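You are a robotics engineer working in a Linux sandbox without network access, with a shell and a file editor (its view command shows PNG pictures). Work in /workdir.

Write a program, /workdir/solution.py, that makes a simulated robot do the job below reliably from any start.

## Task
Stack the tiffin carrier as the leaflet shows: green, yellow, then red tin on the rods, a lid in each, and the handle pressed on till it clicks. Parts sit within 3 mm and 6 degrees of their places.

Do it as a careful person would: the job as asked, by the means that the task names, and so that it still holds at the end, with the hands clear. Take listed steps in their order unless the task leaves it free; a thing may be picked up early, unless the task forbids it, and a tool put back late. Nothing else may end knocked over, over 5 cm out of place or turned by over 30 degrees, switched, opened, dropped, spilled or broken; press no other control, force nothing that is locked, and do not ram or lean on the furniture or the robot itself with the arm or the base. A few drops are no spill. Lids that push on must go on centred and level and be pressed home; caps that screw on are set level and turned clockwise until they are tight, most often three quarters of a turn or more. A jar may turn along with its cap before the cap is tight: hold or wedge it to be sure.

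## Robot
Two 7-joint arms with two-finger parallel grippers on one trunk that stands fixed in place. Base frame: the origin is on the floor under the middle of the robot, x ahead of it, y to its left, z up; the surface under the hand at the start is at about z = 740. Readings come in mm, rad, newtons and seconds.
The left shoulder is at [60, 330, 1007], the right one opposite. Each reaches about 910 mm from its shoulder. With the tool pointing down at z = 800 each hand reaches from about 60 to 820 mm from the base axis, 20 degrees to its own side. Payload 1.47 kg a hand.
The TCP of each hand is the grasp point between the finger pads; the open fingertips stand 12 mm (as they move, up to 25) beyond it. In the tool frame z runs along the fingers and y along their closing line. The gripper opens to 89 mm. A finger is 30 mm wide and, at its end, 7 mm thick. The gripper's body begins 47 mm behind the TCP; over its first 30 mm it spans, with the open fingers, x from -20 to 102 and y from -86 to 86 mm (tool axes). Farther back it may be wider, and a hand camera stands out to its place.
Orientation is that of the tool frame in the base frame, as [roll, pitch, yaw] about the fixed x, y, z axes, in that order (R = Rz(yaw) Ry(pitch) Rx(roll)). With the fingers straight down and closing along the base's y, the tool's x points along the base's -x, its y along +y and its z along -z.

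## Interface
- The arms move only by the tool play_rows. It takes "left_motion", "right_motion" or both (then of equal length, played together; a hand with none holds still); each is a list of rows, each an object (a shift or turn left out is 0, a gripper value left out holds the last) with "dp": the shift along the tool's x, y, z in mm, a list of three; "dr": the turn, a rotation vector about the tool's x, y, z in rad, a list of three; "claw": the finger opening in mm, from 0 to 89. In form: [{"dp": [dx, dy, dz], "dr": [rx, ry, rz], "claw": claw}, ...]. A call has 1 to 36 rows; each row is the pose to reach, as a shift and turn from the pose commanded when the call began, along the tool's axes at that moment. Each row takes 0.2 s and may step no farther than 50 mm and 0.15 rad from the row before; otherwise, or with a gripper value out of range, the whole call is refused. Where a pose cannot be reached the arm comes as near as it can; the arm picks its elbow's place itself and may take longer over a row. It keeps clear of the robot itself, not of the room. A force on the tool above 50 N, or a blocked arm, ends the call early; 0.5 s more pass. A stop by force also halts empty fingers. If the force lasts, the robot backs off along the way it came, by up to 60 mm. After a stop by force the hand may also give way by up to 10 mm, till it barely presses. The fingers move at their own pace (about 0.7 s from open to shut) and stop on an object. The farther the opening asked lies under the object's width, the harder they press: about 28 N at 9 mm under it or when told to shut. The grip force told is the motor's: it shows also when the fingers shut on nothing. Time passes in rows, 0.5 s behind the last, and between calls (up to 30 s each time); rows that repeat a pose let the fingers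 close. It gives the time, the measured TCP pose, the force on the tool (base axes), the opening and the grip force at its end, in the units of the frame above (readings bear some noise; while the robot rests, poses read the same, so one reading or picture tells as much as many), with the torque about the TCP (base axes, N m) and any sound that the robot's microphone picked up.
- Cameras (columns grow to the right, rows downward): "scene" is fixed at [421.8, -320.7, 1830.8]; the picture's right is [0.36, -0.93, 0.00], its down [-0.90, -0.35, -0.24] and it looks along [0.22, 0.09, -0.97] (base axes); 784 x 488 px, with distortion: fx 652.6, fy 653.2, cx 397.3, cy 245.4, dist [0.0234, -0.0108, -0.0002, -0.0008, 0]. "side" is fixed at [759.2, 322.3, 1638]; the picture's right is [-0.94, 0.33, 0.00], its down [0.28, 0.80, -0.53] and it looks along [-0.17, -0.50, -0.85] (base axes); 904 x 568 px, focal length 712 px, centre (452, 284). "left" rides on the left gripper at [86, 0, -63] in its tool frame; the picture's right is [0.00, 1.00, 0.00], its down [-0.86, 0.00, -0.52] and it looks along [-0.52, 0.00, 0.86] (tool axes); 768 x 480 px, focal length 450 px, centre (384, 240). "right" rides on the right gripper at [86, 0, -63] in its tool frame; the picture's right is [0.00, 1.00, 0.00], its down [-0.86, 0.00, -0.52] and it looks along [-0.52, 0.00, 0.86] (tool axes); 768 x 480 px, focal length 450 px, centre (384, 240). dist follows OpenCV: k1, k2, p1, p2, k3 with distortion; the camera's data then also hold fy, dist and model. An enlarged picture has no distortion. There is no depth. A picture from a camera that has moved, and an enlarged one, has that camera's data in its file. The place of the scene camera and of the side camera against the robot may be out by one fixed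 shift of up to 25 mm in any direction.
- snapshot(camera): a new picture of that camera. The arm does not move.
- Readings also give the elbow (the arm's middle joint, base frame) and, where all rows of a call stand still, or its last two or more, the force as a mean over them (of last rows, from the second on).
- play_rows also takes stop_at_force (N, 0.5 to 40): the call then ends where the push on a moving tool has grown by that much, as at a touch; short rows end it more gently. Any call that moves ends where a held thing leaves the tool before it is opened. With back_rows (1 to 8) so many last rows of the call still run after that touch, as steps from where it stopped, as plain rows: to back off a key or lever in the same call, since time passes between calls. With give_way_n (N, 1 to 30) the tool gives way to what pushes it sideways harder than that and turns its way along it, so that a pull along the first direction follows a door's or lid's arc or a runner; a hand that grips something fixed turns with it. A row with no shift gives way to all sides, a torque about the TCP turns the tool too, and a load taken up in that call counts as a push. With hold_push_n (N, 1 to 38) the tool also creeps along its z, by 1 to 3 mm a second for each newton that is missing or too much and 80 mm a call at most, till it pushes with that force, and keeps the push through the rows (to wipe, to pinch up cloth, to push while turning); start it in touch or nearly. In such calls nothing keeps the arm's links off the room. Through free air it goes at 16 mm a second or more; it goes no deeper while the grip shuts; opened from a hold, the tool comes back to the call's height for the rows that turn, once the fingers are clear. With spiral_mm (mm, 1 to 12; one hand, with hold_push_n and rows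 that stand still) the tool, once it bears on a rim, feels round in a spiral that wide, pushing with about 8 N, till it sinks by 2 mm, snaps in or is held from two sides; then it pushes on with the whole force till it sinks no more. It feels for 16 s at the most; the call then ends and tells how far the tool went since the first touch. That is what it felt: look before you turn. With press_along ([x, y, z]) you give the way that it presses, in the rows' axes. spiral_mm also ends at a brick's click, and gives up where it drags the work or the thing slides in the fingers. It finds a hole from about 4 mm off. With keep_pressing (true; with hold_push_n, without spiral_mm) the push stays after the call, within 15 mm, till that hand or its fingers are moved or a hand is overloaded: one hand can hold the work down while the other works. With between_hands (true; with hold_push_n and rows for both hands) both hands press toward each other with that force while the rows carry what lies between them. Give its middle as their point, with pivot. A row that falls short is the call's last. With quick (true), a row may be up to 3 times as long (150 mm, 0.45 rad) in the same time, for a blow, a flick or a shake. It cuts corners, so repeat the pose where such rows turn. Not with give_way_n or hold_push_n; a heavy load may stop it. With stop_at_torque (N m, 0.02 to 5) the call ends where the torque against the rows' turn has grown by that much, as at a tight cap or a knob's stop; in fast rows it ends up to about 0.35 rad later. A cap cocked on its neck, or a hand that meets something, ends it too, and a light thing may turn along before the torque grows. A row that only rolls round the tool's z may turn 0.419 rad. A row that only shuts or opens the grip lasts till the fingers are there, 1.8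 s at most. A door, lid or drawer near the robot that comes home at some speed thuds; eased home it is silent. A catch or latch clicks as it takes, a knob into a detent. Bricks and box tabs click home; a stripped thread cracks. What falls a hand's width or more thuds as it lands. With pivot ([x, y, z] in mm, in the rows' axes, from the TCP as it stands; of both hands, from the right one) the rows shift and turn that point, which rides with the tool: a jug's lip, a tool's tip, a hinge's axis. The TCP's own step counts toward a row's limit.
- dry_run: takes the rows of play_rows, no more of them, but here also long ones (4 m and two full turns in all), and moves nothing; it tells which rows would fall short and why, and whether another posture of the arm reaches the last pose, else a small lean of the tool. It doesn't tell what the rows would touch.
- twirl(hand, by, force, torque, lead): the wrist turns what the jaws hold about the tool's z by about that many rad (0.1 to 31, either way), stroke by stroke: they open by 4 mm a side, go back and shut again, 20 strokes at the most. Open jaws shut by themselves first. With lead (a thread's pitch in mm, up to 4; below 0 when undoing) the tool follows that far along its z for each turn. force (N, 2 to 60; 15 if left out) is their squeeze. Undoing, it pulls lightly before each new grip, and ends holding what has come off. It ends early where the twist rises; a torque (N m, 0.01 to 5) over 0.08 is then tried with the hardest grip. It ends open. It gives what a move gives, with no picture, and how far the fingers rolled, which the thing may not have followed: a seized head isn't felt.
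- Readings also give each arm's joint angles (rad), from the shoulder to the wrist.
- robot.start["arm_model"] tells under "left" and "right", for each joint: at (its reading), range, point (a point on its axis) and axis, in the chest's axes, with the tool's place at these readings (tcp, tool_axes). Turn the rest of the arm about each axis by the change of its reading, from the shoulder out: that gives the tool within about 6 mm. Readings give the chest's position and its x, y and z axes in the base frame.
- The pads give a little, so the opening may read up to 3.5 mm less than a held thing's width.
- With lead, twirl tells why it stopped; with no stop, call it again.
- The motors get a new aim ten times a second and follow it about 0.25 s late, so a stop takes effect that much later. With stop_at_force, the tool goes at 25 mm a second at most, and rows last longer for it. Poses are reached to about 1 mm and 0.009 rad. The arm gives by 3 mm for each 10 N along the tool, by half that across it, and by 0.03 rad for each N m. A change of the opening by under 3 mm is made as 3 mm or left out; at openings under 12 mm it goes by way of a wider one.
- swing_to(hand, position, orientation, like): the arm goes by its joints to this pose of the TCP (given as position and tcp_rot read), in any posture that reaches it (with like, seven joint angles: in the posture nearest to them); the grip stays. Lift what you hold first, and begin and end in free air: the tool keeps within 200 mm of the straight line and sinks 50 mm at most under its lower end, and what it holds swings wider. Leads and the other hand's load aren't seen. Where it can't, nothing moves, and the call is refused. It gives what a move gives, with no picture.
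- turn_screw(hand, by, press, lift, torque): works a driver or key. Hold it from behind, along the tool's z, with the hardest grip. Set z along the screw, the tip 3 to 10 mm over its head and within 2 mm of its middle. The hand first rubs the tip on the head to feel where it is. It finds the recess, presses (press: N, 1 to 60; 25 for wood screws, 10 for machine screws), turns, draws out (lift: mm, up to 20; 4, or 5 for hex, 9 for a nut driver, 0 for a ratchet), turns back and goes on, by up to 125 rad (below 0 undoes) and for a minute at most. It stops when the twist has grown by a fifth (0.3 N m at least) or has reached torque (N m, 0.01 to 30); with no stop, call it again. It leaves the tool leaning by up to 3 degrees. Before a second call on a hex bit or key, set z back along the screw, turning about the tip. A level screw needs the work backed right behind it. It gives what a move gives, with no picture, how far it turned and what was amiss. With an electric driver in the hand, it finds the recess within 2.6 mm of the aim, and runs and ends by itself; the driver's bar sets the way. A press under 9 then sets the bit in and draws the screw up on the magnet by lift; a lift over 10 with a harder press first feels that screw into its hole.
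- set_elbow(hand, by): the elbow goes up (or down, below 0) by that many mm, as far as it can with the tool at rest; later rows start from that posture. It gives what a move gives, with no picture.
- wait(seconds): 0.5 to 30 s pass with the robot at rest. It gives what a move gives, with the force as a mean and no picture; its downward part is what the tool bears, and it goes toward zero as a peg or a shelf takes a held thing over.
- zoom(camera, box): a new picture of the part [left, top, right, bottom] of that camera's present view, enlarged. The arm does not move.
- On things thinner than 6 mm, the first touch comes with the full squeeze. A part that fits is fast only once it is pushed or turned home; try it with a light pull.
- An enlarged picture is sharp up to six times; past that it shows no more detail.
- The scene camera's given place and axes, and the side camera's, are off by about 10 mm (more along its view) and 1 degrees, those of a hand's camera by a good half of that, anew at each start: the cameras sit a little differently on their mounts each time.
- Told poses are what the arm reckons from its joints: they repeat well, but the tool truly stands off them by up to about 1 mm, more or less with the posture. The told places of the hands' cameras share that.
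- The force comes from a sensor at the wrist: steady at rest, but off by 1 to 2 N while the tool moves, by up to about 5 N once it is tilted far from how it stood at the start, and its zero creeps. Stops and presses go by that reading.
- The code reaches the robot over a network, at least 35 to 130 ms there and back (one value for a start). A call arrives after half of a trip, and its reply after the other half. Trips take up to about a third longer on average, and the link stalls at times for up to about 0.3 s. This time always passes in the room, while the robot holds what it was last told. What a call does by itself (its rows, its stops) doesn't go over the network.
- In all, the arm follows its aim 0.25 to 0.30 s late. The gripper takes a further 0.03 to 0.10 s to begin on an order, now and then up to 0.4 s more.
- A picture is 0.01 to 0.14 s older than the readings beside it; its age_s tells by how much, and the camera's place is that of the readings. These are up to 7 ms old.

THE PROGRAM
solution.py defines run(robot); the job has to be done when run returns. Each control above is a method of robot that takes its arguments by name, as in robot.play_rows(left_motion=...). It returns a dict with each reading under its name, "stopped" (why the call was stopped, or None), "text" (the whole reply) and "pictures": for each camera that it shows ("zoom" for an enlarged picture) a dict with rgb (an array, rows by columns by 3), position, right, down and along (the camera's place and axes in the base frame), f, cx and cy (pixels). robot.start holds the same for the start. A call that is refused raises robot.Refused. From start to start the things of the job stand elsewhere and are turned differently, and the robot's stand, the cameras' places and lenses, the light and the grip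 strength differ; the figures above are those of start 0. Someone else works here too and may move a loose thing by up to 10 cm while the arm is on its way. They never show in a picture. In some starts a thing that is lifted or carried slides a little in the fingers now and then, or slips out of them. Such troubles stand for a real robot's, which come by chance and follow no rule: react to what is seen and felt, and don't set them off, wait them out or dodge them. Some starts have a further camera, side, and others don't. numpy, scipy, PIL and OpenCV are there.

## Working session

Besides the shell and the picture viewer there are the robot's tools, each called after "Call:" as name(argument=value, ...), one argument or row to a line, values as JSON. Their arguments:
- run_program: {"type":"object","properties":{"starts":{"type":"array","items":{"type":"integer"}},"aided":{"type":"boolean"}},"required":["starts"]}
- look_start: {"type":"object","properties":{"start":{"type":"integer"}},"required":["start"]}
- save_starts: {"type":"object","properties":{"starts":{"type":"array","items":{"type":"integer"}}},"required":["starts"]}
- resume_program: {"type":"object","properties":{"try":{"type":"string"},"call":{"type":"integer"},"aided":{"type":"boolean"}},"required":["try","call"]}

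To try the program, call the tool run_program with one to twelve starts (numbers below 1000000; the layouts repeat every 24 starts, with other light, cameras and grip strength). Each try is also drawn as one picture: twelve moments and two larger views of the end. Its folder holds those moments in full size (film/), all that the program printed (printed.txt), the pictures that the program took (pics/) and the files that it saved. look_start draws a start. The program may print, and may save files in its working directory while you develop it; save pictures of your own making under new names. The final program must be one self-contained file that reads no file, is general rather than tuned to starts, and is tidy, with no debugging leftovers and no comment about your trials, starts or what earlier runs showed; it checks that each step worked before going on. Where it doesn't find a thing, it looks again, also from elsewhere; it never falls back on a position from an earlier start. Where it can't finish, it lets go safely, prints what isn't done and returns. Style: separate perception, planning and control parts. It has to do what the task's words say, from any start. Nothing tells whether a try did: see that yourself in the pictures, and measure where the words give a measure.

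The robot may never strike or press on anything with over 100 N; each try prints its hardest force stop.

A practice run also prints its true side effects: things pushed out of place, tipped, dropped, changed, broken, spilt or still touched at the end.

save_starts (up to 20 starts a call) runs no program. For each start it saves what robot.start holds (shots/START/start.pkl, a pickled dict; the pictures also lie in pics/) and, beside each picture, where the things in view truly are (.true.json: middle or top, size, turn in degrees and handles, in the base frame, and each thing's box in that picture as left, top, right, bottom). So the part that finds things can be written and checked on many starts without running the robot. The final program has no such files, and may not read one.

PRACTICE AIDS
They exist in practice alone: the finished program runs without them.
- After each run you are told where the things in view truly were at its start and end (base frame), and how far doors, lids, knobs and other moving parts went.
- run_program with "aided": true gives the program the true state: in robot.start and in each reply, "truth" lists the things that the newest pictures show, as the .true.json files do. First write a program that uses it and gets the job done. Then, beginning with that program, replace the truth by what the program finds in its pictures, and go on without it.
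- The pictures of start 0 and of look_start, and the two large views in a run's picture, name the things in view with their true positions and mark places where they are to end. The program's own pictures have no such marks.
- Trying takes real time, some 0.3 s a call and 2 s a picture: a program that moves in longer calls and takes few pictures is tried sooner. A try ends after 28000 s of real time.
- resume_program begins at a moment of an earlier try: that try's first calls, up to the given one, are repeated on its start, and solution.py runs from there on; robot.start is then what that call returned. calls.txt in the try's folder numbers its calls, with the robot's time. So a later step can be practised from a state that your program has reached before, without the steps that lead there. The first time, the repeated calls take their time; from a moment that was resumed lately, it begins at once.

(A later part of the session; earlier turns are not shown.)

View /workdir/pics/m.png

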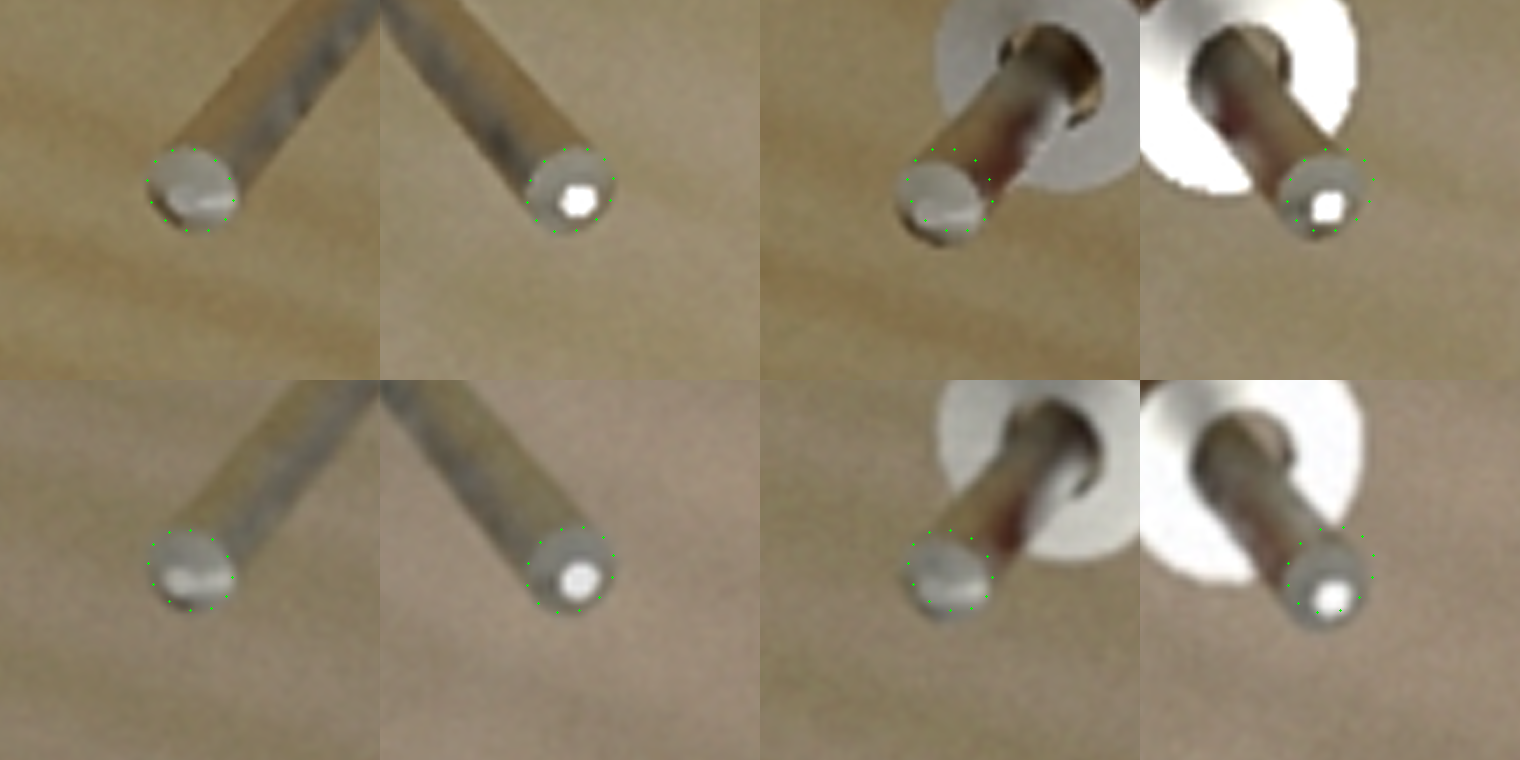

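Call:
run_program(
  starts=[2,5],
  aided=true,
)

```text
start 2: the program ran to its end; ended at 480 s after 249 calls; force stops 0; side effects: none; picture: runs/016_start2/film.png
truly, at the start (base frame, mm): tiffin frame middle [538.0, -191.0, 827.0], turned 112.0 degrees; green tin middle [547.0, -411.0, 764.0], turned -16.0 degrees; tin lid middle [487.0, 225.0, 748.0], turned 113.0 degrees; yellow tin middle [581.0, 29.0, 764.0], turned 3.0 degrees; tin lid middle [700.0, -244.0, 748.0], turned -90.0 degrees; red tin middle [730.0, -420.0, 764.0], turned -117.0 degrees; tin lid middle [740.0, 109.0, 748.0], turned -70.0 degrees; tiffin handle middle [747.0, -77.0, 750.0], turned -76.0 degrees
truly, at the end (base frame, mm): tiffin frame middle [537.0, -192.0, 827.0], turned 111.0 degrees; green tin middle [538.0, -191.0, 769.0], turned -69.0 degrees; tin lid middle [538.0, -191.0, 836.0], turned -12.0 degrees; yellow tin middle [537.0, -191.0, 819.0], turned -69.0 degrees; tin lid middle [538.0, -191.0, 786.0], turned -130.0 degrees; red tin middle [537.0, -191.0, 869.0], turned 111.0 degrees; tin lid middle [538.0, -191.0, 886.0], turned -79.0 degrees; tiffin handle middle [537.0, -192.0, 920.0], turned -69.0 degrees
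The test 0 0 0 [(17.3)]
The test 0 1.5 0 [(17.0)]
The test 0 -1.5 0 [(17.2)]
The test 1.5 0 0 [(17.2)]
The test -1.5 0 0 [(17.4)]
The test 0 2.5 0 [(17.5)]
The test 2.5 0 0 [(13.6), (15.3)]
The test 0 0 1.5 [(16.3)]
The test -2 -2 0 [(16.9)]
Trying again, since the right hand didn't arrive: out of reach.
The carrier is stacked and its handle has clicked.
END clock 480.0 looks 54 cpu 31

start 5: the program ran to its end; ended at 446 s after 235 calls; force stops 0; side effects: none; picture: runs/016_start5/film.png
truly, at the start (base frame, mm): tiffin frame middle [609.0, -75.0, 827.0], turned -171.0 degrees; green tin middle [538.0, -253.0, 764.0], turned -16.0 degrees; tin lid middle [737.0, 300.0, 748.0], turned 2.0 degrees; yellow tin middle [460.0, 164.0, 764.0], turned -158.0 degrees; tin lid middle [803.0, -394.0, 748.0], turned 176.0 degrees; red tin middle [638.0, -534.0, 764.0], turned -144.0 degrees; tin lid middle [731.0, 78.0, 748.0], turned 168.0 degrees; tiffin handle middle [744.0, -110.0, 764.0], turned -105.0 degrees
truly, at the end (base frame, mm): tiffin frame middle [608.0, -75.0, 827.0], turned -171.0 degrees; green tin middle [608.0, -75.0, 769.0], turned 9.0 degrees; tin lid middle [609.0, -75.0, 886.0], turned -31.0 degrees; yellow tin middle [608.0, -74.0, 819.0], turned -171.0 degrees; tin lid middle [608.0, -75.0, 786.0], turned -145.0 degrees; red tin middle [608.0, -75.0, 869.0], turned -171.0 degrees; tin lid middle [609.0, -74.0, 836.0], turned 163.0 degrees; tiffin handle middle [608.0, -75.0, 920.0], turned -171.0 degrees
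The test 0 0 0 [(17.0)]
The test 0 1.5 0 [(16.7)]
The test 0 -1.5 0 [(16.7)]
The test 1.5 0 0 [(16.7)]
The test -1.5 0 0 [(17.0)]
The test 0 2.5 0 [(17.5)]
The test 2.5 0 0 [(10.6), (10.7), ('spiral', (24.6))]
The test 0 0 1.5 [(17.5)]
The test -2 -2 0 [(17.4)]
Trying again, since the right hand didn't arrive: out of reach.
The carrier is stacked and its handle has clicked.
END clock 445.8 looks 52 cpu 28
```

```bash
cd /workdir && ls && wc -l src/*.py && cat src/0_head.py src/1_shapes.py
```

```text
__pycache__
an.py
corr0_right.pkl
ctl.py
det.pkl
dev.py
dev_solution.py
devlib.py
dims.py
dims2.py
ed.py
exp1.py
fmounts.pkl
grid.py
harness.py
lg.sh
lib.py
mont.py
mounts.pkl
old_head.py
old_shapes.py
pics
pk.py
runs
shots
solution.py
src
start0
sv.py
t_cal.py
t_cal2.py
t_det.py
t_fing.py
t_mount.py
t_p3.py
t_plan.py
t_show.py
t_x.py
t_x2.py
t_x3.py
topdown.py
truthlib.py
  103 src/0_head.py
  240 src/1_shapes.py
  400 src/2_perception.py
   93 src/3a_arm.py
  193 src/3b_plan.py
  134 src/4_control.py
  229 src/5_job.py
 1392 total
"""Stacks a tiffin carrier: green, yellow and red tin on the rods, a lid in each, the handle on top.

Lengths are in mm, angles in rad and forces in N. A pose is a 4 x 4 matrix, in the base frame
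unless it says otherwise. The file has these parts: geometry, shapes, perception, planning,
control, and the job, which ties them together.
"""
import itertools
from contextlib import suppress
from dataclasses import dataclass
from functools import lru_cache

import cv2
import numpy as np
from scipy.ndimage import maximum_filter
from scipy.optimize import least_squares
from scipy.sparse.csgraph import dijkstra
from scipy.spatial.transform import Rotation

# ========================================================================================= geometry

X, Y, Z = np.eye(3)
DEGREE = np.pi / 180
DOWN = np.diag([1.0, -1.0, -1.0])


def turn(vector):
    """The rotation matrix of a rotation vector."""
    return cv2.Rodrigues(np.asarray(vector, float))[0]


def turn_vector(matrix):
    return Rotation.from_matrix(matrix[:3, :3]).as_rotvec()


def make_pose(position=(0, 0, 0), rotation=np.eye(3)):
    pose = np.eye(4)
    pose[:3, :3], pose[:3, 3] = rotation, position
    return pose


def inverse(pose):
    return make_pose(-pose[:3, :3].T @ pose[:3, 3], pose[:3, :3].T)


def apply(pose, points):
    return np.asarray(points, float) @ pose[:3, :3].T + pose[:3, 3]


def shifted(pose, shift):
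    return make_pose(pose[:3, 3] + shift, pose[:3, :3])


def at_height(pose, height):
    return shifted(pose, Z * (height - pose[2, 3]))


def nudged(pose, step):
    """The pose after a shift (step[:3]) and a turn about its own origin (step[3:])."""
    return make_pose(pose[:3, 3] + step[:3], turn(step[3:]) @ pose[:3, :3])


def difference(pose, other):
    """The step that nudges other into pose."""
    return np.r_[pose[:3, 3] - other[:3, 3], turn_vector(pose[:3, :3] @ other[:3, :3].T)]


def length(vector):
    return np.linalg.norm(vector, axis=-1)


def unit(vector):
    return vector / np.maximum(length(vector), 1e-9)[..., None]


def apart(pose, other):
    """How far two poses are from each other as seen from above."""
    return length(pose[:2, 3] - other[:2, 3])


def wrap(angle):
    return (angle + np.pi) % (2 * np.pi) - np.pi


def bearing(vector):
    return np.arctan2(vector[1], vector[0])


def heading(angle):
    return np.array([np.cos(angle), np.sin(angle), 0.0])


def tool_pose(position, yaw, lean=(0.0, 0.0)):
    """A tool that points down with its x along yaw, and then leans about the base's x and y."""
    return make_pose(position, turn([*lean, 0.0]) @ turn(Z * yaw) @ DOWN)


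def yaw_and_lean(tool):
    """The inverse of tool_pose."""
    axis = np.array([tool[1, 2], -tool[0, 2], 0.0])
    lean = unit(axis) * np.arctan2(length(axis), -tool[2, 2])
    return bearing(turn(-lean) @ tool[:3, 0]), lean[:2]


# =========================================================================================== shapes
# Each part has its origin under its middle, its z up and its x along the line through the rods.

TABLE = 740.0
ROD_X, ROD_HEIGHT, BASE_RADIUS, BASE_HEIGHT = 63.6, 174.0, 55.3, 5.0
RADIUS, TIN_HEIGHT, TIER, EAR_LOW, EAR_HIGH = 52.0, 48.2, 50.0, 29.8, 37.0
LID_HEIGHT, LID_PLUG, LID_FLOOR, KNOB_RADIUS = 16.8, 15.0, 2.0, 9.0
GRIP_HEIGHT, GRIP_RADIUS, BAR_HALF_WIDTH, LYING_ROLL = 40.0, 7.7, 11.7, 96 * DEGREE
SHARP, FAINT = 1.0, 0.3


def line(start, end, weight, count):
    """Samples of a straight edge: rows of point, direction and weight."""
    start, end = np.array(start, float), np.array(end, float)
    points = start + (end - start) * ((np.arange(count) + 0.5) / count)[:, None]
    return np.c_[points, np.tile(unit(end - start), (count, 1)), np.full(count, weight)]


def ring(centre, radius, weight, count, plane=(X, Y)):
    """Samples of a round edge."""
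    angles = ((np.arange(count) + 0.5) * 2 * np.pi / count)[:, None]
    out = np.cos(angles) * plane[0] + np.sin(angles) * plane[1]
    forward = np.cos(angles) * plane[1] - np.sin(angles) * plane[0]
    return np.c_[np.array(centre) + radius * out, forward, np.full(count, weight)]


class Tube:
    """A cylinder from start to end, hollow where it has a bore."""

    def __init__(self, start, end, radius, bore=0.0):
        self.start, self.end = np.array(start, float), np.array(end, float)
        self.radius, self.bore = radius, bore
        self.axis, self.height = unit(self.end - self.start), length(self.end - self.start)

    def hides(self, points, rays):
        """Which of the rays that leave the points run through this solid."""
        skin = 0.2
        along, speed = (points - self.start) @ self.axis, rays @ self.axis + 1e-9
        ends = np.array([skin - along, self.height - skin - along]) / speed
        offset = points - self.start - along[:, None] * self.axis
        drift = rays - speed[:, None] * self.axis
        square = (drift * drift).sum(1) + 1e-12
        middle = -(offset * drift).sum(1) / square
        miss = (offset * offset).sum(1) - middle ** 2 * square

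        def inside(radius):
            half = np.sqrt(np.maximum(radius ** 2 - miss, 0) / square)
            enter = np.maximum(np.maximum(ends.min(0), middle - half), 0)
            return np.maximum(np.minimum(ends.max(0), middle + half) - enter, 0)

        return inside(self.radius - skin) - (inside(self.bore + skin) if self.bore else 0) > 0.01

    def distance(self, points):
        along = (points - self.start) @ self.axis
        out = length(points - self.start - along[:, None] * self.axis)
        return np.hypot(np.maximum(np.maximum(out - self.radius, self.bore - out), 0),
                        np.maximum(np.maximum(-along, along - self.height), 0))

    def moved(self, pose):
        return Tube(*apply(pose, [self.start, self.end]), self.radius, self.bore)

    def outline(self, eye, weight, count):
        """Samples of the two straight edges that an eye sees along the sides."""
        side = eye - self.start - ((eye - self.start) @ self.axis) * self.axis
        angle = np.arccos(min(self.radius / max(length(side), 1e-6), 1.0))
        offsets = [self.radius * turn(self.axis * way) @ unit(side) for way in (angle, -angle)]
        return np.vstack([line(self.start + off, self.end + off, weight, count) for off in offsets])


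class Block:
    """A box between two opposite corners."""

    def __init__(self, corner, opposite):
        self.low, self.high = np.minimum(corner, opposite), np.maximum(corner, opposite)

    def hides(self, points, rays):
        skin = 0.2
        planes = np.array([self.low + skin - points, self.high - skin - points]) / (rays + 1e-9)
        return planes.max(0).min(1) > np.maximum(planes.min(0).max(1), 0)

    def distance(self, points):
        return length(np.maximum(np.maximum(self.low - points, points - self.high), 0))

    def moved(self, pose):
        return Block(*apply(pose, [self.low, self.high]))


class Shape:
    """A thing in its own frame: its solids, its edges, and the tubes whose outline shows."""

    def __init__(self, solids, edges=(), outlines=()):
        self.solids, self.outlines = list(solids), list(outlines)
        self.edges = np.vstack([np.empty((0, 7)), *edges])
        sides = [tube.outline(1000 * (X + Y), *how) for tube, *how in self.outlines]
        self.points = np.vstack([self.edges, *sides])[:, :3]

    def __add__(self, other):
        return Shape(self.solids + other.solids, [self.edges, other.edges],
                     self.outlines + other.outlines)

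    def moved(self, pose):
        """The shape at a pose that is hardly turned."""
        edges = np.c_[apply(pose, self.edges[:, :3]), self.edges[:, 3:]]
        return Shape([solid.moved(pose) for solid in self.solids], [edges],
                     [(tube.moved(pose), *how) for tube, *how in self.outlines])

    def hides(self, points, eye):
        rays, hidden = unit(eye - points), np.zeros(len(points), bool)
        for solid in self.solids:
            hidden |= solid.hides(points, rays)
        return hidden

    def edges_seen_from(self, eye):
        edges = np.vstack([self.edges] + [tube.outline(eye, *how) for tube, *how in self.outlines])
        return edges[~self.hides(edges[:, :3], eye)]

    def distance(self, points):
        return min(solid.distance(points).min(initial=np.inf) for solid in self.solids)


def upright_tube(x, low, high, radius, bore=0.0):
    return Tube((x, 0, low), (x, 0, high), radius, bore)


def tin_shape():
    bore, ear, hole = 49.8, 8.85, 4.0
    wall = upright_tube(0, 2.3, TIN_HEIGHT, RADIUS, bore)
    solids = [wall, upright_tube(0, 0, 3, bore + 0.5)]
    edges = [ring(wall.start, RADIUS, FAINT, 48), ring(wall.end, RADIUS, SHARP, 60),
             ring(wall.end, bore, SHARP, 60)]
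    for x in (-ROD_X, ROD_X):
        eye = upright_tube(x, EAR_LOW, EAR_HIGH, ear, hole)
        solids += [eye, Block((0.82 * x, -4, eye.start[2]), (0.89 * x, 4, eye.end[2] + 0.3))]
        edges += [ring(eye.end, ear, SHARP, 24), ring(eye.end, hole, SHARP, 16),
                  ring(eye.start, ear, FAINT, 24)]
    return Shape(solids, edges, [(wall, FAINT, 10)])


def lid_shape():
    plug, bore = 48.3, 45.9
    knob = upright_tube(0, LID_FLOOR, 14.5, KNOB_RADIUS)
    flange = upright_tube(0, LID_PLUG, LID_HEIGHT, RADIUS, bore)
    solids = [knob, flange, upright_tube(0, 0, LID_HEIGHT, plug, bore),
              upright_tube(0, 0, LID_FLOOR, plug)]
    edges = [ring(flange.end, RADIUS, SHARP, 60), ring(flange.end, bore, SHARP, 60),
             ring(flange.start, RADIUS, FAINT, 48), ring(0 * Z, plug, FAINT, 48),
             ring(knob.start, KNOB_RADIUS, SHARP, 30), ring(knob.end, KNOB_RADIUS, SHARP, 30)]
    return Shape(solids, edges, [(knob, SHARP, 6)])


def frame_shape():
    tab_x, tab_y, top = 71.5, 10.6, BASE_HEIGHT
    solids = [upright_tube(0, 0, top, BASE_RADIUS), Block((-tab_x, -tab_y, 0), (tab_x, tab_y, top))]
    edges = [ring(Z * top, BASE_RADIUS, SHARP, 60), ring(0 * Z, BASE_RADIUS, FAINT, 60)]
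    outlines = []
    for end in (-1, 1):
        rod = upright_tube(end * ROD_X, top, ROD_HEIGHT - 3, 2.9)
        solids.append(rod)
        outlines.append((rod, FAINT, 36))
        edges += [ring(rod.end, rod.radius, SHARP, 20),
                  line((end * tab_x, -tab_y, top), (end * tab_x, tab_y, top), SHARP, 8)]
        edges += [line((end * BASE_RADIUS, y, top), (end * tab_x, y, top), SHARP, 6)
                  for y in (-tab_y, tab_y)]
    return Shape(solids, edges, outlines)


def handle_shape():
    bar_x, bar_y, bar_z = 56.4, BAR_HALF_WIDTH, 5.0
    grip = Tube((-30, 0, GRIP_HEIGHT), (30, 0, GRIP_HEIGHT), GRIP_RADIUS)
    solids = [grip, Block((-bar_x, -bar_y, 0), (bar_x, bar_y, bar_z))]
    edges, outlines = [], [(grip, SHARP, 16)]
    for end in (-1, 1):
        bush = upright_tube(end * ROD_X, 0, 12, 9.0, 3.4)
        post = upright_tube(end * 42.4, bar_z, 30, 2.8)
        solids += [bush, post, Tube((end * 30, 0, GRIP_HEIGHT), (end * 42, 0, 38), 2.8)]
        outlines += [(bush, FAINT, 5), (post, SHARP, 6)]
        edges += [ring((end * 30, 0, GRIP_HEIGHT), GRIP_RADIUS, SHARP, 12, (Y, Z)),
                  ring(bush.start, bush.radius, FAINT, 20), ring(bush.end, bush.radius, SHARP, 20),
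                  ring(bush.end, bush.bore, SHARP, 12)]
        edges += [line((-bar_x, end * bar_y, z), (bar_x, end * bar_y, z), SHARP, 16)
                  for z in (0, bar_z)]
    return Shape(solids, edges, outlines)


def fingertip_depth(gap):
    """How far the fingertips stand beyond the TCP: they swing on 55 mm links."""
    return np.sqrt(55 ** 2 - (gap / 2 - 9) ** 2) - 30


def fingers_shape(gap, margin=0.0):
    tip, inner, solids = fingertip_depth(gap), gap / 2, []
    for side in (-1, 1):
        for half_width, thickness, front in ((16, 7, tip), (8, 14, tip - 9), (14, 26, tip - 41)):
            solids.append(Block((-half_width - margin, side * (inner - margin), -47),
                                (half_width + margin, side * (inner + thickness + margin),
                                 front + margin)))
    return Shape(solids)


def finger_edges(gap):
    """The edges of pads, plates and ribs that a hand's own camera sees of its fingers."""
    edges = [((11.6, 0.15, 0.9), (-14.4, 0.15, 0.9), 14), ((-15.2, 0.15, 2), (-15.2, 0.15, 18), 12),
             ((15.6, 2.7, 2.3), (15.6, 6.3, 2.3), 6), ((15.6, 7, 3), (15.6, 7, 11), 10),
             ((7.2, 11, 11), (7.2, 13.5, 11), 5), ((7.2, 14.1, 12), (7.2, 14.1, 28), 12)]
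    return Shape([], [line(*(np.array(ends) * [1, side, -1] + [0, side * gap / 2, fingertip_depth(gap)]),
                           SHARP, count) for *ends, count in edges for side in (-1, 1)])


@lru_cache(maxsize=None)
def gripper_shape(gap):
    """Fingers, knuckles, housing, connector box, camera, its stalk and the wrist (tool frame)."""
    knuckles = 52 + gap / 2
    return fingers_shape(gap) + Shape([
        Block((-14, -knuckles, -80), (14, knuckles, -28)), Block((-30, -53, -150), (30, 53, -47)),
        Block((-56, -16, -122), (-30, 16, -80)), Block((72, -13, -102), (108, 13, -60)),
        Block((30, -7, -128), (80, 7, -88)), upright_tube(0, -150, -75, 38),
        upright_tube(0, -290, -150, 48)])


@dataclass
class Step:
    """A step of the leaflet: the part, and its heights on the frame as it engages and as it sits."""

    name: str
    entry: float
    seat: float


def leaflet_steps():
    for tier, colour in enumerate(("green", "yellow", "red")):
        foot = BASE_HEIGHT + tier * TIER
        yield Step(f"{colour} tin", ROD_HEIGHT - EAR_LOW, foot)
        yield Step("lid", foot + TIN_HEIGHT, foot + TIN_HEIGHT - LID_PLUG)
    yield Step("handle", ROD_HEIGHT, BASE_HEIGHT + 3 * TIER + 1.5)


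STEPS = list(leaflet_steps())
SHAPES = {"tin": tin_shape(), "lid": lid_shape(), "handle": handle_shape(), "frame": frame_shape()}
```

```bash
cd /workdir && cat src/2_perception.py
```

```text
# ======================================================================================= perception

GOOD_MATCH, LAYERS = 0.6, 8
HUES = {"green": -155 * DEGREE, "yellow": -65 * DEGREE, "red": 0.0}
MAP_CORNER, MAP_SIZE, MAP_STEP = np.array([180.0, -850.0]), (600, 960), 1.5


@dataclass
class Part:
    """A shape at a pose; match is the share of its edges that the last picture bore out."""

    name: str
    shape: Shape
    pose: np.ndarray
    match: float = 0.0

    @property
    def kind(self):
        return self.name.split()[-1]

    @property
    def points(self):
        return apply(self.pose, self.shape.points)

    @property
    def middle(self):
        return self.points.mean(0)

    @property
    def upright(self):
        return self.pose[2, 2] > 0.7

    def at(self, pose, match=0.0):
        return Part(self.name, self.shape, pose, match)

    def hides(self, points, eye):
        own = inverse(self.pose)
        return self.shape.hides(apply(own, points), apply(own, eye))


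class View:
    """A picture of a hand camera. The mount is the camera's true pose in its told frame."""

    def __init__(self, picture, mount, tool, gap):
        axes = np.array([picture["right"], picture["down"], picture["along"]]).T
        self.told = make_pose(picture["position"], Rotation.from_matrix(axes).as_matrix())
        self.camera = self.told @ mount
        self.eye = self.camera[:3, 3]
        self.focal, self.centre = picture["f"], np.array([picture["cx"], picture["cy"]]) - 0.5
        self.masks = [Part("fingers", fingers_shape(gap, margin=2), tool)]
        self.rgb = picture["rgb"].astype(np.float32)
        self.rgb *= 120 / max(np.median(self.rgb), 1)
        red, green, blue = cv2.split(self.rgb)
        self.channels = cv2.merge([
            cv2.GaussianBlur(0.3 * red + 0.59 * green + 0.11 * blue, (0, 0), 0.7),
            cv2.GaussianBlur(1.2 * (red - green), (0, 0), 1.0),
            cv2.GaussianBlur((red + green) / 2 - blue, (0, 0), 1.0)])
        self.slopes, self.edge_maps = slopes_of(self.channels), {}

    def project(self, points):
        seen = apply(inverse(self.camera), points)
        return seen[:, :2] / np.maximum(seen[:, 2:], 1) * self.focal + self.centre

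    def shows(self, points, others=()):
        """Which points are in the picture, and behind neither the fingers nor the other parts."""
        pixels = self.project(points)
        shown = np.all((pixels > 3) & (pixels < np.array(self.rgb.shape[1::-1]) - 4), axis=1)
        for other in (*self.masks, *others):
            shown &= ~other.hides(points, self.eye)
        return shown

    def colours(self, points):
        columns, rows = np.round(self.project(points)).astype(int).T
        return self.rgb[rows, columns]

    def from_above(self, image, height):
        """The image as it falls on the level plane at this height; columns run along x."""
        lens = np.array([[self.focal, 0, self.centre[0]], [0, self.focal, self.centre[1]], Z])
        plane = np.c_[X * MAP_STEP, Y * MAP_STEP, np.r_[MAP_CORNER, height] - self.eye]
        return cv2.warpPerspective(image, lens @ self.camera[:3, :3].T @ plane, MAP_SIZE,
                                   flags=cv2.INTER_LINEAR | cv2.WARP_INVERSE_MAP,
                                   borderMode=cv2.BORDER_REPLICATE)

    def edge_map(self, spread):
        """How near each pixel is to an edge, within spread px, in one layer for each direction."""
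        if spread not in self.edge_maps:
            grain = grain_of(self.slopes)
            grain *= cv2.Canny(*((16 * slope).astype(np.int16) for slope in self.slopes), 20, 20) > 0
            layers = [np.clip(3 * (grain * np.exp(-2j * np.pi * layer / LAYERS)).real
                              - 1.8 * abs(grain), 0, 1) for layer in range(LAYERS)]
            layers = cv2.GaussianBlur(np.dstack(layers).astype(np.float32), (0, 0), spread)
            self.edge_maps[spread] = np.minimum(2.5 * spread * layers, 1)
        return self.edge_maps[spread]

    def normals(self, points, directions):
        return unit(self.project(points + 0.1 * directions) - self.project(points))[:, ::-1] * [1, -1]

    def nearest_edges(self, points, directions, spread):
        """Looks across each edge sample for a like edge in the picture, within about spread px.

        Gives each sample's normal in the picture, how far along it the edge is, and a weight.
        """
        pixels, normals = self.project(points), self.normals(points, directions)
        step = max(0.5, spread / 8)
        offsets = steps_within(2.5 * spread + 1, step)
        grid = (pixels[:, None] + offsets[:, None] * normals[:, None]).astype(np.float32)
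        right, down = (cv2.remap(slope, grid, None, cv2.INTER_CUBIC) for slope in self.slopes)
        across = length(right * normals[:, None, :1] + down * normals[:, None, 1:])
        along = length(right * normals[:, None, 1:] - down * normals[:, None, :1])[:, 1:-1]
        before, here, after = across[:, :-2], across[:, 1:-1], across[:, 2:]
        peak = (here > before) & (here >= after) & (here > 1.5 * along)
        bend = np.minimum(before - 2 * here + after, -1e-6)
        where = offsets[1:-1] + step * np.where(peak, 0.5 * (before - after) / bend, 0)
        votes = peak * here ** 2 / (here ** 2 + 16) * np.exp(-0.5 * (where / spread) ** 2)
        total = votes.sum(1)
        return normals, (votes * where).sum(1) / (total + 1e-9), 1.3 * total / (total + 0.3)


def slopes_of(image):
    return [cv2.Scharr(image, -1, dx, 1 - dx, scale=1 / 32) for dx in (1, 0)]


def grain_of(slopes):
    """Edges as complex numbers: twice the normal's angle, and a strength from 0 to 1."""
    grain = ((slopes[0] + 1j * slopes[1]) ** 2).sum(2)
    return grain / (abs(grain) + 20)


def visible_edges(view, part, others):
    """Points, directions and weights of the part's edge samples that the view shows."""
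    edges = part.shape.edges_seen_from(apply(inverse(part.pose), view.eye))
    edges = edges[view.shows(apply(part.pose, edges[:, :3]), others)]
    return apply(part.pose, edges[:, :3]), edges[:, 3:6] @ part.pose[:3, :3].T, edges[:, 6]


def doubt(sideways, height, tilt, yaw):
    """How far off a pose may be, from mm and degrees, for each figure of a step."""
    return np.array([sideways, sideways, height, tilt * DEGREE, tilt * DEGREE, yaw * DEGREE])


def steps_within(limit, step):
    return step * np.arange(-int(limit / step), int(limit / step) + 1)


def search(view, part, leeway, others=()):
    """The best of all distances, yaws and sideways shifts within twice the leeway."""
    points, directions, weights = visible_edges(view, part, others)
    if not len(points):
        return part
    ray = points.mean(0) - view.eye
    scale = view.focal / (ray @ view.camera[:3, 2])
    spread = int(np.clip(round(0.8 * scale), 2, 4))
    edge_map, reach = view.edge_map(spread), steps_within(2 * leeway[0] * scale, spread)
    shifts = np.array(list(itertools.product(reach, reach)))
    angle_step, best = spread / scale / RADIUS, (-np.inf, None)
    for depth, yaw in itertools.product(steps_within(2 * leeway[2], angle_step * length(ray)),
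                                        steps_within(2 * leeway[5], angle_step)):
        pose = nudged(part.pose, np.r_[unit(ray) * depth, Z * yaw])
        change = pose @ inverse(part.pose)
        moved = apply(change, points)
        layer = np.round(bearing(view.normals(moved, directions @ change[:3, :3].T).T)
                         * LAYERS / np.pi).astype(int) % LAYERS
        columns, rows = (np.round(view.project(moved)).astype(int) + shifts[:, None]).T
        index = np.ravel_multi_index((rows, columns, layer[:, None]), edge_map.shape, mode="clip")
        scores = weights @ edge_map.take(index) / weights.sum()
        if scores.max() > best[0]:
            best = scores.max(), shifted(pose, view.camera[:3, :2] @ shifts[scores.argmax()] / scale)
    return part.at(best[1])


def fit(view, part, leeway, others=(), pivot=None):
    """The part moved till its edges lie on the picture's.

    It keeps within about the leeway, which counts along and about the axes of the pivot.
    """
    found = search(view, part, leeway if pivot is None else doubt(3, 3, 0, 1.5), others)
    pivot = make_pose(part.pose[:3, 3]) if pivot is None else pivot
    lever, stiffness = inverse(pivot) @ part.pose, (1.5 / leeway) ** 2
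    step = difference(inverse(pivot) @ found.pose @ inverse(lever), np.eye(4))
    for spread in (1.4, 1.2, 1.0, 0.8, 0.6, 0.5, 0.4, 0.35, 0.35):
        points, directions, weights = visible_edges(view, found, others)
        if weights.sum() < 25:
            return part.at(part.pose)
        seen = apply(inverse(view.camera), points)
        scale = view.focal / seen[:, 2:]
        normals, offsets, trust = view.nearest_edges(points, directions,
                                                     max(spread * np.median(scale), 0.8))
        pull = np.c_[normals, -(normals * seen[:, :2]).sum(1) / seen[:, 2]] * scale
        pull = pull @ view.camera[:3, :3].T @ pivot[:3, :3]
        rates = np.c_[pull, np.cross(apply(inverse(pivot), points) - step[:3], pull)]
        weighted = rates.T * weights * trust
        step += np.linalg.solve(weighted @ rates + np.diag(stiffness),
                                weighted @ offsets - stiffness * step)
        found = part.at(pivot @ nudged(np.eye(4), step) @ lever,
                        (trust * weights ** 2).sum() / ((weights ** 2).sum() + 5))
    return found


def measure_mount(view, tool, gap):
    """The camera's mount as the fingers in its picture show it, or None if they don't."""
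    view.masks, fingers = [], Part("fingers", finger_edges(gap), tool)
    for sideways, angle in ((8, 0.01), (8, 0.01), (3, 0.4), (1, 0.4)):
        fingers = fit(view, fingers, doubt(sideways, 2 * sideways, angle, angle))
    if fingers.match < 0.8:
        return None
    return inverse(view.told) @ tool @ inverse(fingers.pose) @ view.camera


def peaks(response, least, most):
    """Rows and columns of the highest local maxima of a map."""
    rows, columns = np.nonzero((response == maximum_filter(response, 21)) & (response > least))
    return sorted(zip(rows, columns), key=lambda peak: -response[peak])[:most]


def map_point(row, column, height):
    return np.r_[MAP_CORNER + MAP_STEP * np.array([column, row]), height]


def kernel_grid(radius):
    """The map's points around its origin, as complex numbers."""
    steps = steps_within(radius, MAP_STEP)
    return steps + 1j * steps[:, None]


def round_guesses(view, kind, floor):
    """Where level circles show that could be the top edges of a tin, a lid or the frame's base."""
    radii, height = {"tin": ([51], TIN_HEIGHT), "lid": ([46, 52], LID_HEIGHT),
                     "frame": ([BASE_RADIUS], BASE_HEIGHT)}[kind]
    grain = grain_of(slopes_of(view.from_above(view.channels, floor + height)))
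    grid = kernel_grid(max(radii) + 6)
    band = sum(np.exp(-0.5 * ((abs(grid) - radius) / 2) ** 2) for radius in radii)
    kernel = band / band.sum() * np.exp(2j * np.angle(grid))
    response = cv2.filter2D(grain.real, -1, kernel.real) + cv2.filter2D(grain.imag, -1, kernel.imag)
    guesses = [Part(kind, SHAPES[kind], make_pose(map_point(*peak, floor)))
               for peak in peaks(response, 0.18, 7)]
    guesses = [search(view, guess, doubt(4, 7, 0, 0)) for guess in guesses
               if view.shows(guess.points).mean() > 0.4]
    return [search(view, guess, doubt(1, 0, 0, 0 if kind == "lid" else 45)) for guess in guesses]


def handle_guesses(view, floor):
    """Handles, upright and lying on either side, wherever a dark bar like the grip shows."""
    warmth = view.from_above(2 * view.rgb[:, :, 0] - view.rgb[:, :, 2], floor + GRIP_HEIGHT / 2)
    warmth = np.log(np.clip(warmth, 60, 140))
    yaws, responses = np.arange(0, 180, 10) * DEGREE, []
    for yaw in yaws:
        grid = kernel_grid(46) * np.exp(-1j * yaw)
        bar = (abs(grid.real) < 30) & (abs(grid.imag) < GRIP_RADIUS)
        around = (abs(grid.real) < 42) & (abs(grid.imag) < 2 * GRIP_RADIUS) & ~bar
        responses.append(cv2.filter2D(warmth, -1, around / around.sum() - bar / bar.sum()))
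    responses, guesses = np.array(responses), []
    for row, column in peaks(responses.max(0), 0.2, 12):
        spot = map_point(row, column, floor + GRIP_HEIGHT / 2)
        if not view.shows(spot[None])[0]:
            continue
        ray, yaw = spot - view.eye, yaws[responses[:, row, column].argmax()]
        for roll, height in ((0, GRIP_HEIGHT), (LYING_ROLL, GRIP_RADIUS), (-LYING_ROLL, GRIP_RADIUS)):
            grip = view.eye + ray * (floor + height - view.eye[2]) / ray[2]
            pose = make_pose(grip, turn(Z * yaw) @ turn(X * roll)) @ make_pose(-Z * GRIP_HEIGHT)
            guesses.append(Part("handle", SHAPES["handle"], pose))
    return guesses[:9]


def colour_of(view, tin):
    """The colour of a tin's rim, with the bare metal of its floor taken for grey."""

    def tints(height, *radii):
        points = np.vstack([ring(Z * height, radius, 0, 60)[:, :3] for radius in radii])
        points = apply(tin.pose, points)
        colours = np.log(view.colours(points[view.shows(points, [tin])]) + 10)
        return colours[:, ::2] - colours[:, 1:2] if len(colours) else np.zeros((1, 2))

    rim = tints(TIN_HEIGHT, 50.7, 51.1) - np.median(tints(3, 10, 30, 45), axis=0)
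    hue = bearing(rim[length(rim) >= np.median(length(rim))].mean(0))
    return min(HUES, key=lambda colour: abs(wrap(hue - HUES[colour])))


def find_parts(view, floor=TABLE):
    """The parts that stand on this floor, each named by its kind and, if it is a tin, its colour."""
    fits = [fit(view, guess, doubt(2, 4, 1.5, 1)) for kind in ("tin", "lid", "frame")
            for guess in round_guesses(view, kind, floor)]
    fits += [fit(view, guess, doubt(4, 7, 1.5, 4)) for guess in handle_guesses(view, floor)]
    parts = []
    for part in sorted(fits, key=lambda part: -part.match):
        if (part.match > GOOD_MATCH and view.shows(part.points).mean() > 0.6
                and all(apart(part.pose, other.pose) > 50 for other in parts)):
            if part.kind == "tin":
                part.name = f"{colour_of(view, part)} tin"
            parts.append(part)
    return parts


class Scene:
    """What is known of the table: the loose parts, the stack, and what is stacked on it."""

    def __init__(self):
        self.loose, self.stack, self.stacked = [], None, []

    @property
    def steps(self):
        return len(self.stacked)

    def next_place(self):
        """Where the next part is to sit, in the frame's axes: on the rods or, a lid, in its tin."""
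        step = STEPS[self.steps]
        centre = self.stacked[-1].pose[:2, 3] if step.name == "lid" else (0, 0)
        return make_pose((*centre, step.seat))

    def named(self, name):
        return [part for part in self.loose if part.name == name]

    def others(self, part=None):
        return [other for other in (*self.loose, self.stack) if other and other is not part]

    def forget(self, part):
        self.loose = [other for other in self.loose if other is not part]

    def complete(self):
        needed = [step.name for step in STEPS[self.steps:]]
        return self.stack and all(len(self.named(name)) >= needed.count(name) for name in needed)

    def in_stack(self, part):
        top = STEPS[self.steps - 1].seat + 8 if self.steps else -np.inf
        return self.stack and apart(part.pose, self.stack.pose) < 50 and part.pose[2, 3] < TABLE + top

    def note_parts(self, view):
        """Takes in the parts that the view shows, and drops those that it shows to be gone."""
        found = [part for part in find_parts(view) if not self.in_stack(part)]
        frames = [part for part in found if part.kind == "frame"]
        if frames and not self.stack:
            self.stack = frames[0]
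        found = [part for part in found if part.kind != "frame"]
        self.loose = found + [old for old in self.loose
                              if all(apart(old.pose, new.pose) > 50 for new in found)
                              and view.shows(old.points, self.others(old)).mean() < 0.9]
        return found

    def note_stack(self, view):
        """Measures the stack, and counts the next step if it shows as done. Tells if it was seen."""
        places = [part.at(make_pose(Z * part.pose[2, 3])) for part in self.stacked[-1:]]
        stackings = [self.stacked[:-1] + places]
        if self.steps < len(STEPS):
            name = STEPS[self.steps].name
            stackings.insert(0, [*self.stacked, Part(name, SHAPES[name.split()[-1]], self.next_place())])
        for pose in stack_guesses(view, self.stack.pose, stackings):
            for stacked in stackings:
                if seen := measure_stack(view, pose, stacked):
                    self.stack, self.stacked = seen
                    self.loose = [part for part in self.loose if not self.in_stack(part)]
                    return True
        return False


def stack_of(stacked, pose):
    """The frame as one part with those stacked on it, whose poses are in the frame's axes."""
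    return Part("frame", sum((part.shape.moved(part.pose) for part in stacked), SHAPES["frame"]), pose)


def on_table(pose):
    """The level pose on the table that is nearest to this one."""
    return make_pose(np.r_[pose[:2, 3], TABLE], turn(Z * bearing(pose[:3, 0])))


def stack_guesses(view, last, stackings):
    """Poses for a frame that bears one of these stackings: its last one, then the best near it."""
    yield on_table(last)
    fits = []
    for stacked in stackings:
        rounds = [(part.kind, part.pose[2, 3]) for part in stacked if part.kind != "handle"]
        kind, height = rounds[-1] if rounds else ("frame", 0)
        for guess in round_guesses(view, kind, TABLE + height):
            if apart(guess.pose, last) < 125:
                turned = search(view, stack_of(stacked, on_table(guess.pose)), doubt(3, 0, 0, 45))
                fits.append(fit(view, turned, doubt(3, 1, 0.4, 2)))
    if fits:
        yield on_table(max(fits, key=lambda part: part.match).pose)


def measure_stack(view, pose, stacked):
    """The stack near this pose and what is on it, or None unless the top part shows in its place.

    Tins have play on the rods and lids in the tins, so frame and top part are each measured alone.
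    """
    whole = fit(view, stack_of(stacked, pose), doubt(3, 1, 0.4, 2))
    if whole.match < GOOD_MATCH:
        return None
    if not stacked:
        return whole, []
    pose = fit(view, stack_of([], whole.pose), doubt(0.6, 0.1, 0.05, 1), [whole]).pose
    top, under = stacked[-1].at(pose @ stacked[-1].pose), [stack_of(stacked[:-1], pose)]
    yaw = 0.01 if top.kind == "lid" else 1
    seen = fit(view, top, doubt(2, 2, 2, yaw), under)
    off = difference(seen.pose, top.pose)
    if seen.match < GOOD_MATCH or length(off[:2]) > 3 or abs(off[2]) > 5 or length(off[3:]) > 4 * DEGREE:
        return None
    seen = fit(view, top, doubt(2, 0.01, 0.01, yaw), under)
    stacked = [*stacked[:-1], seen.at(inverse(pose) @ seen.pose)]
    return stack_of(stacked, pose), stacked
```

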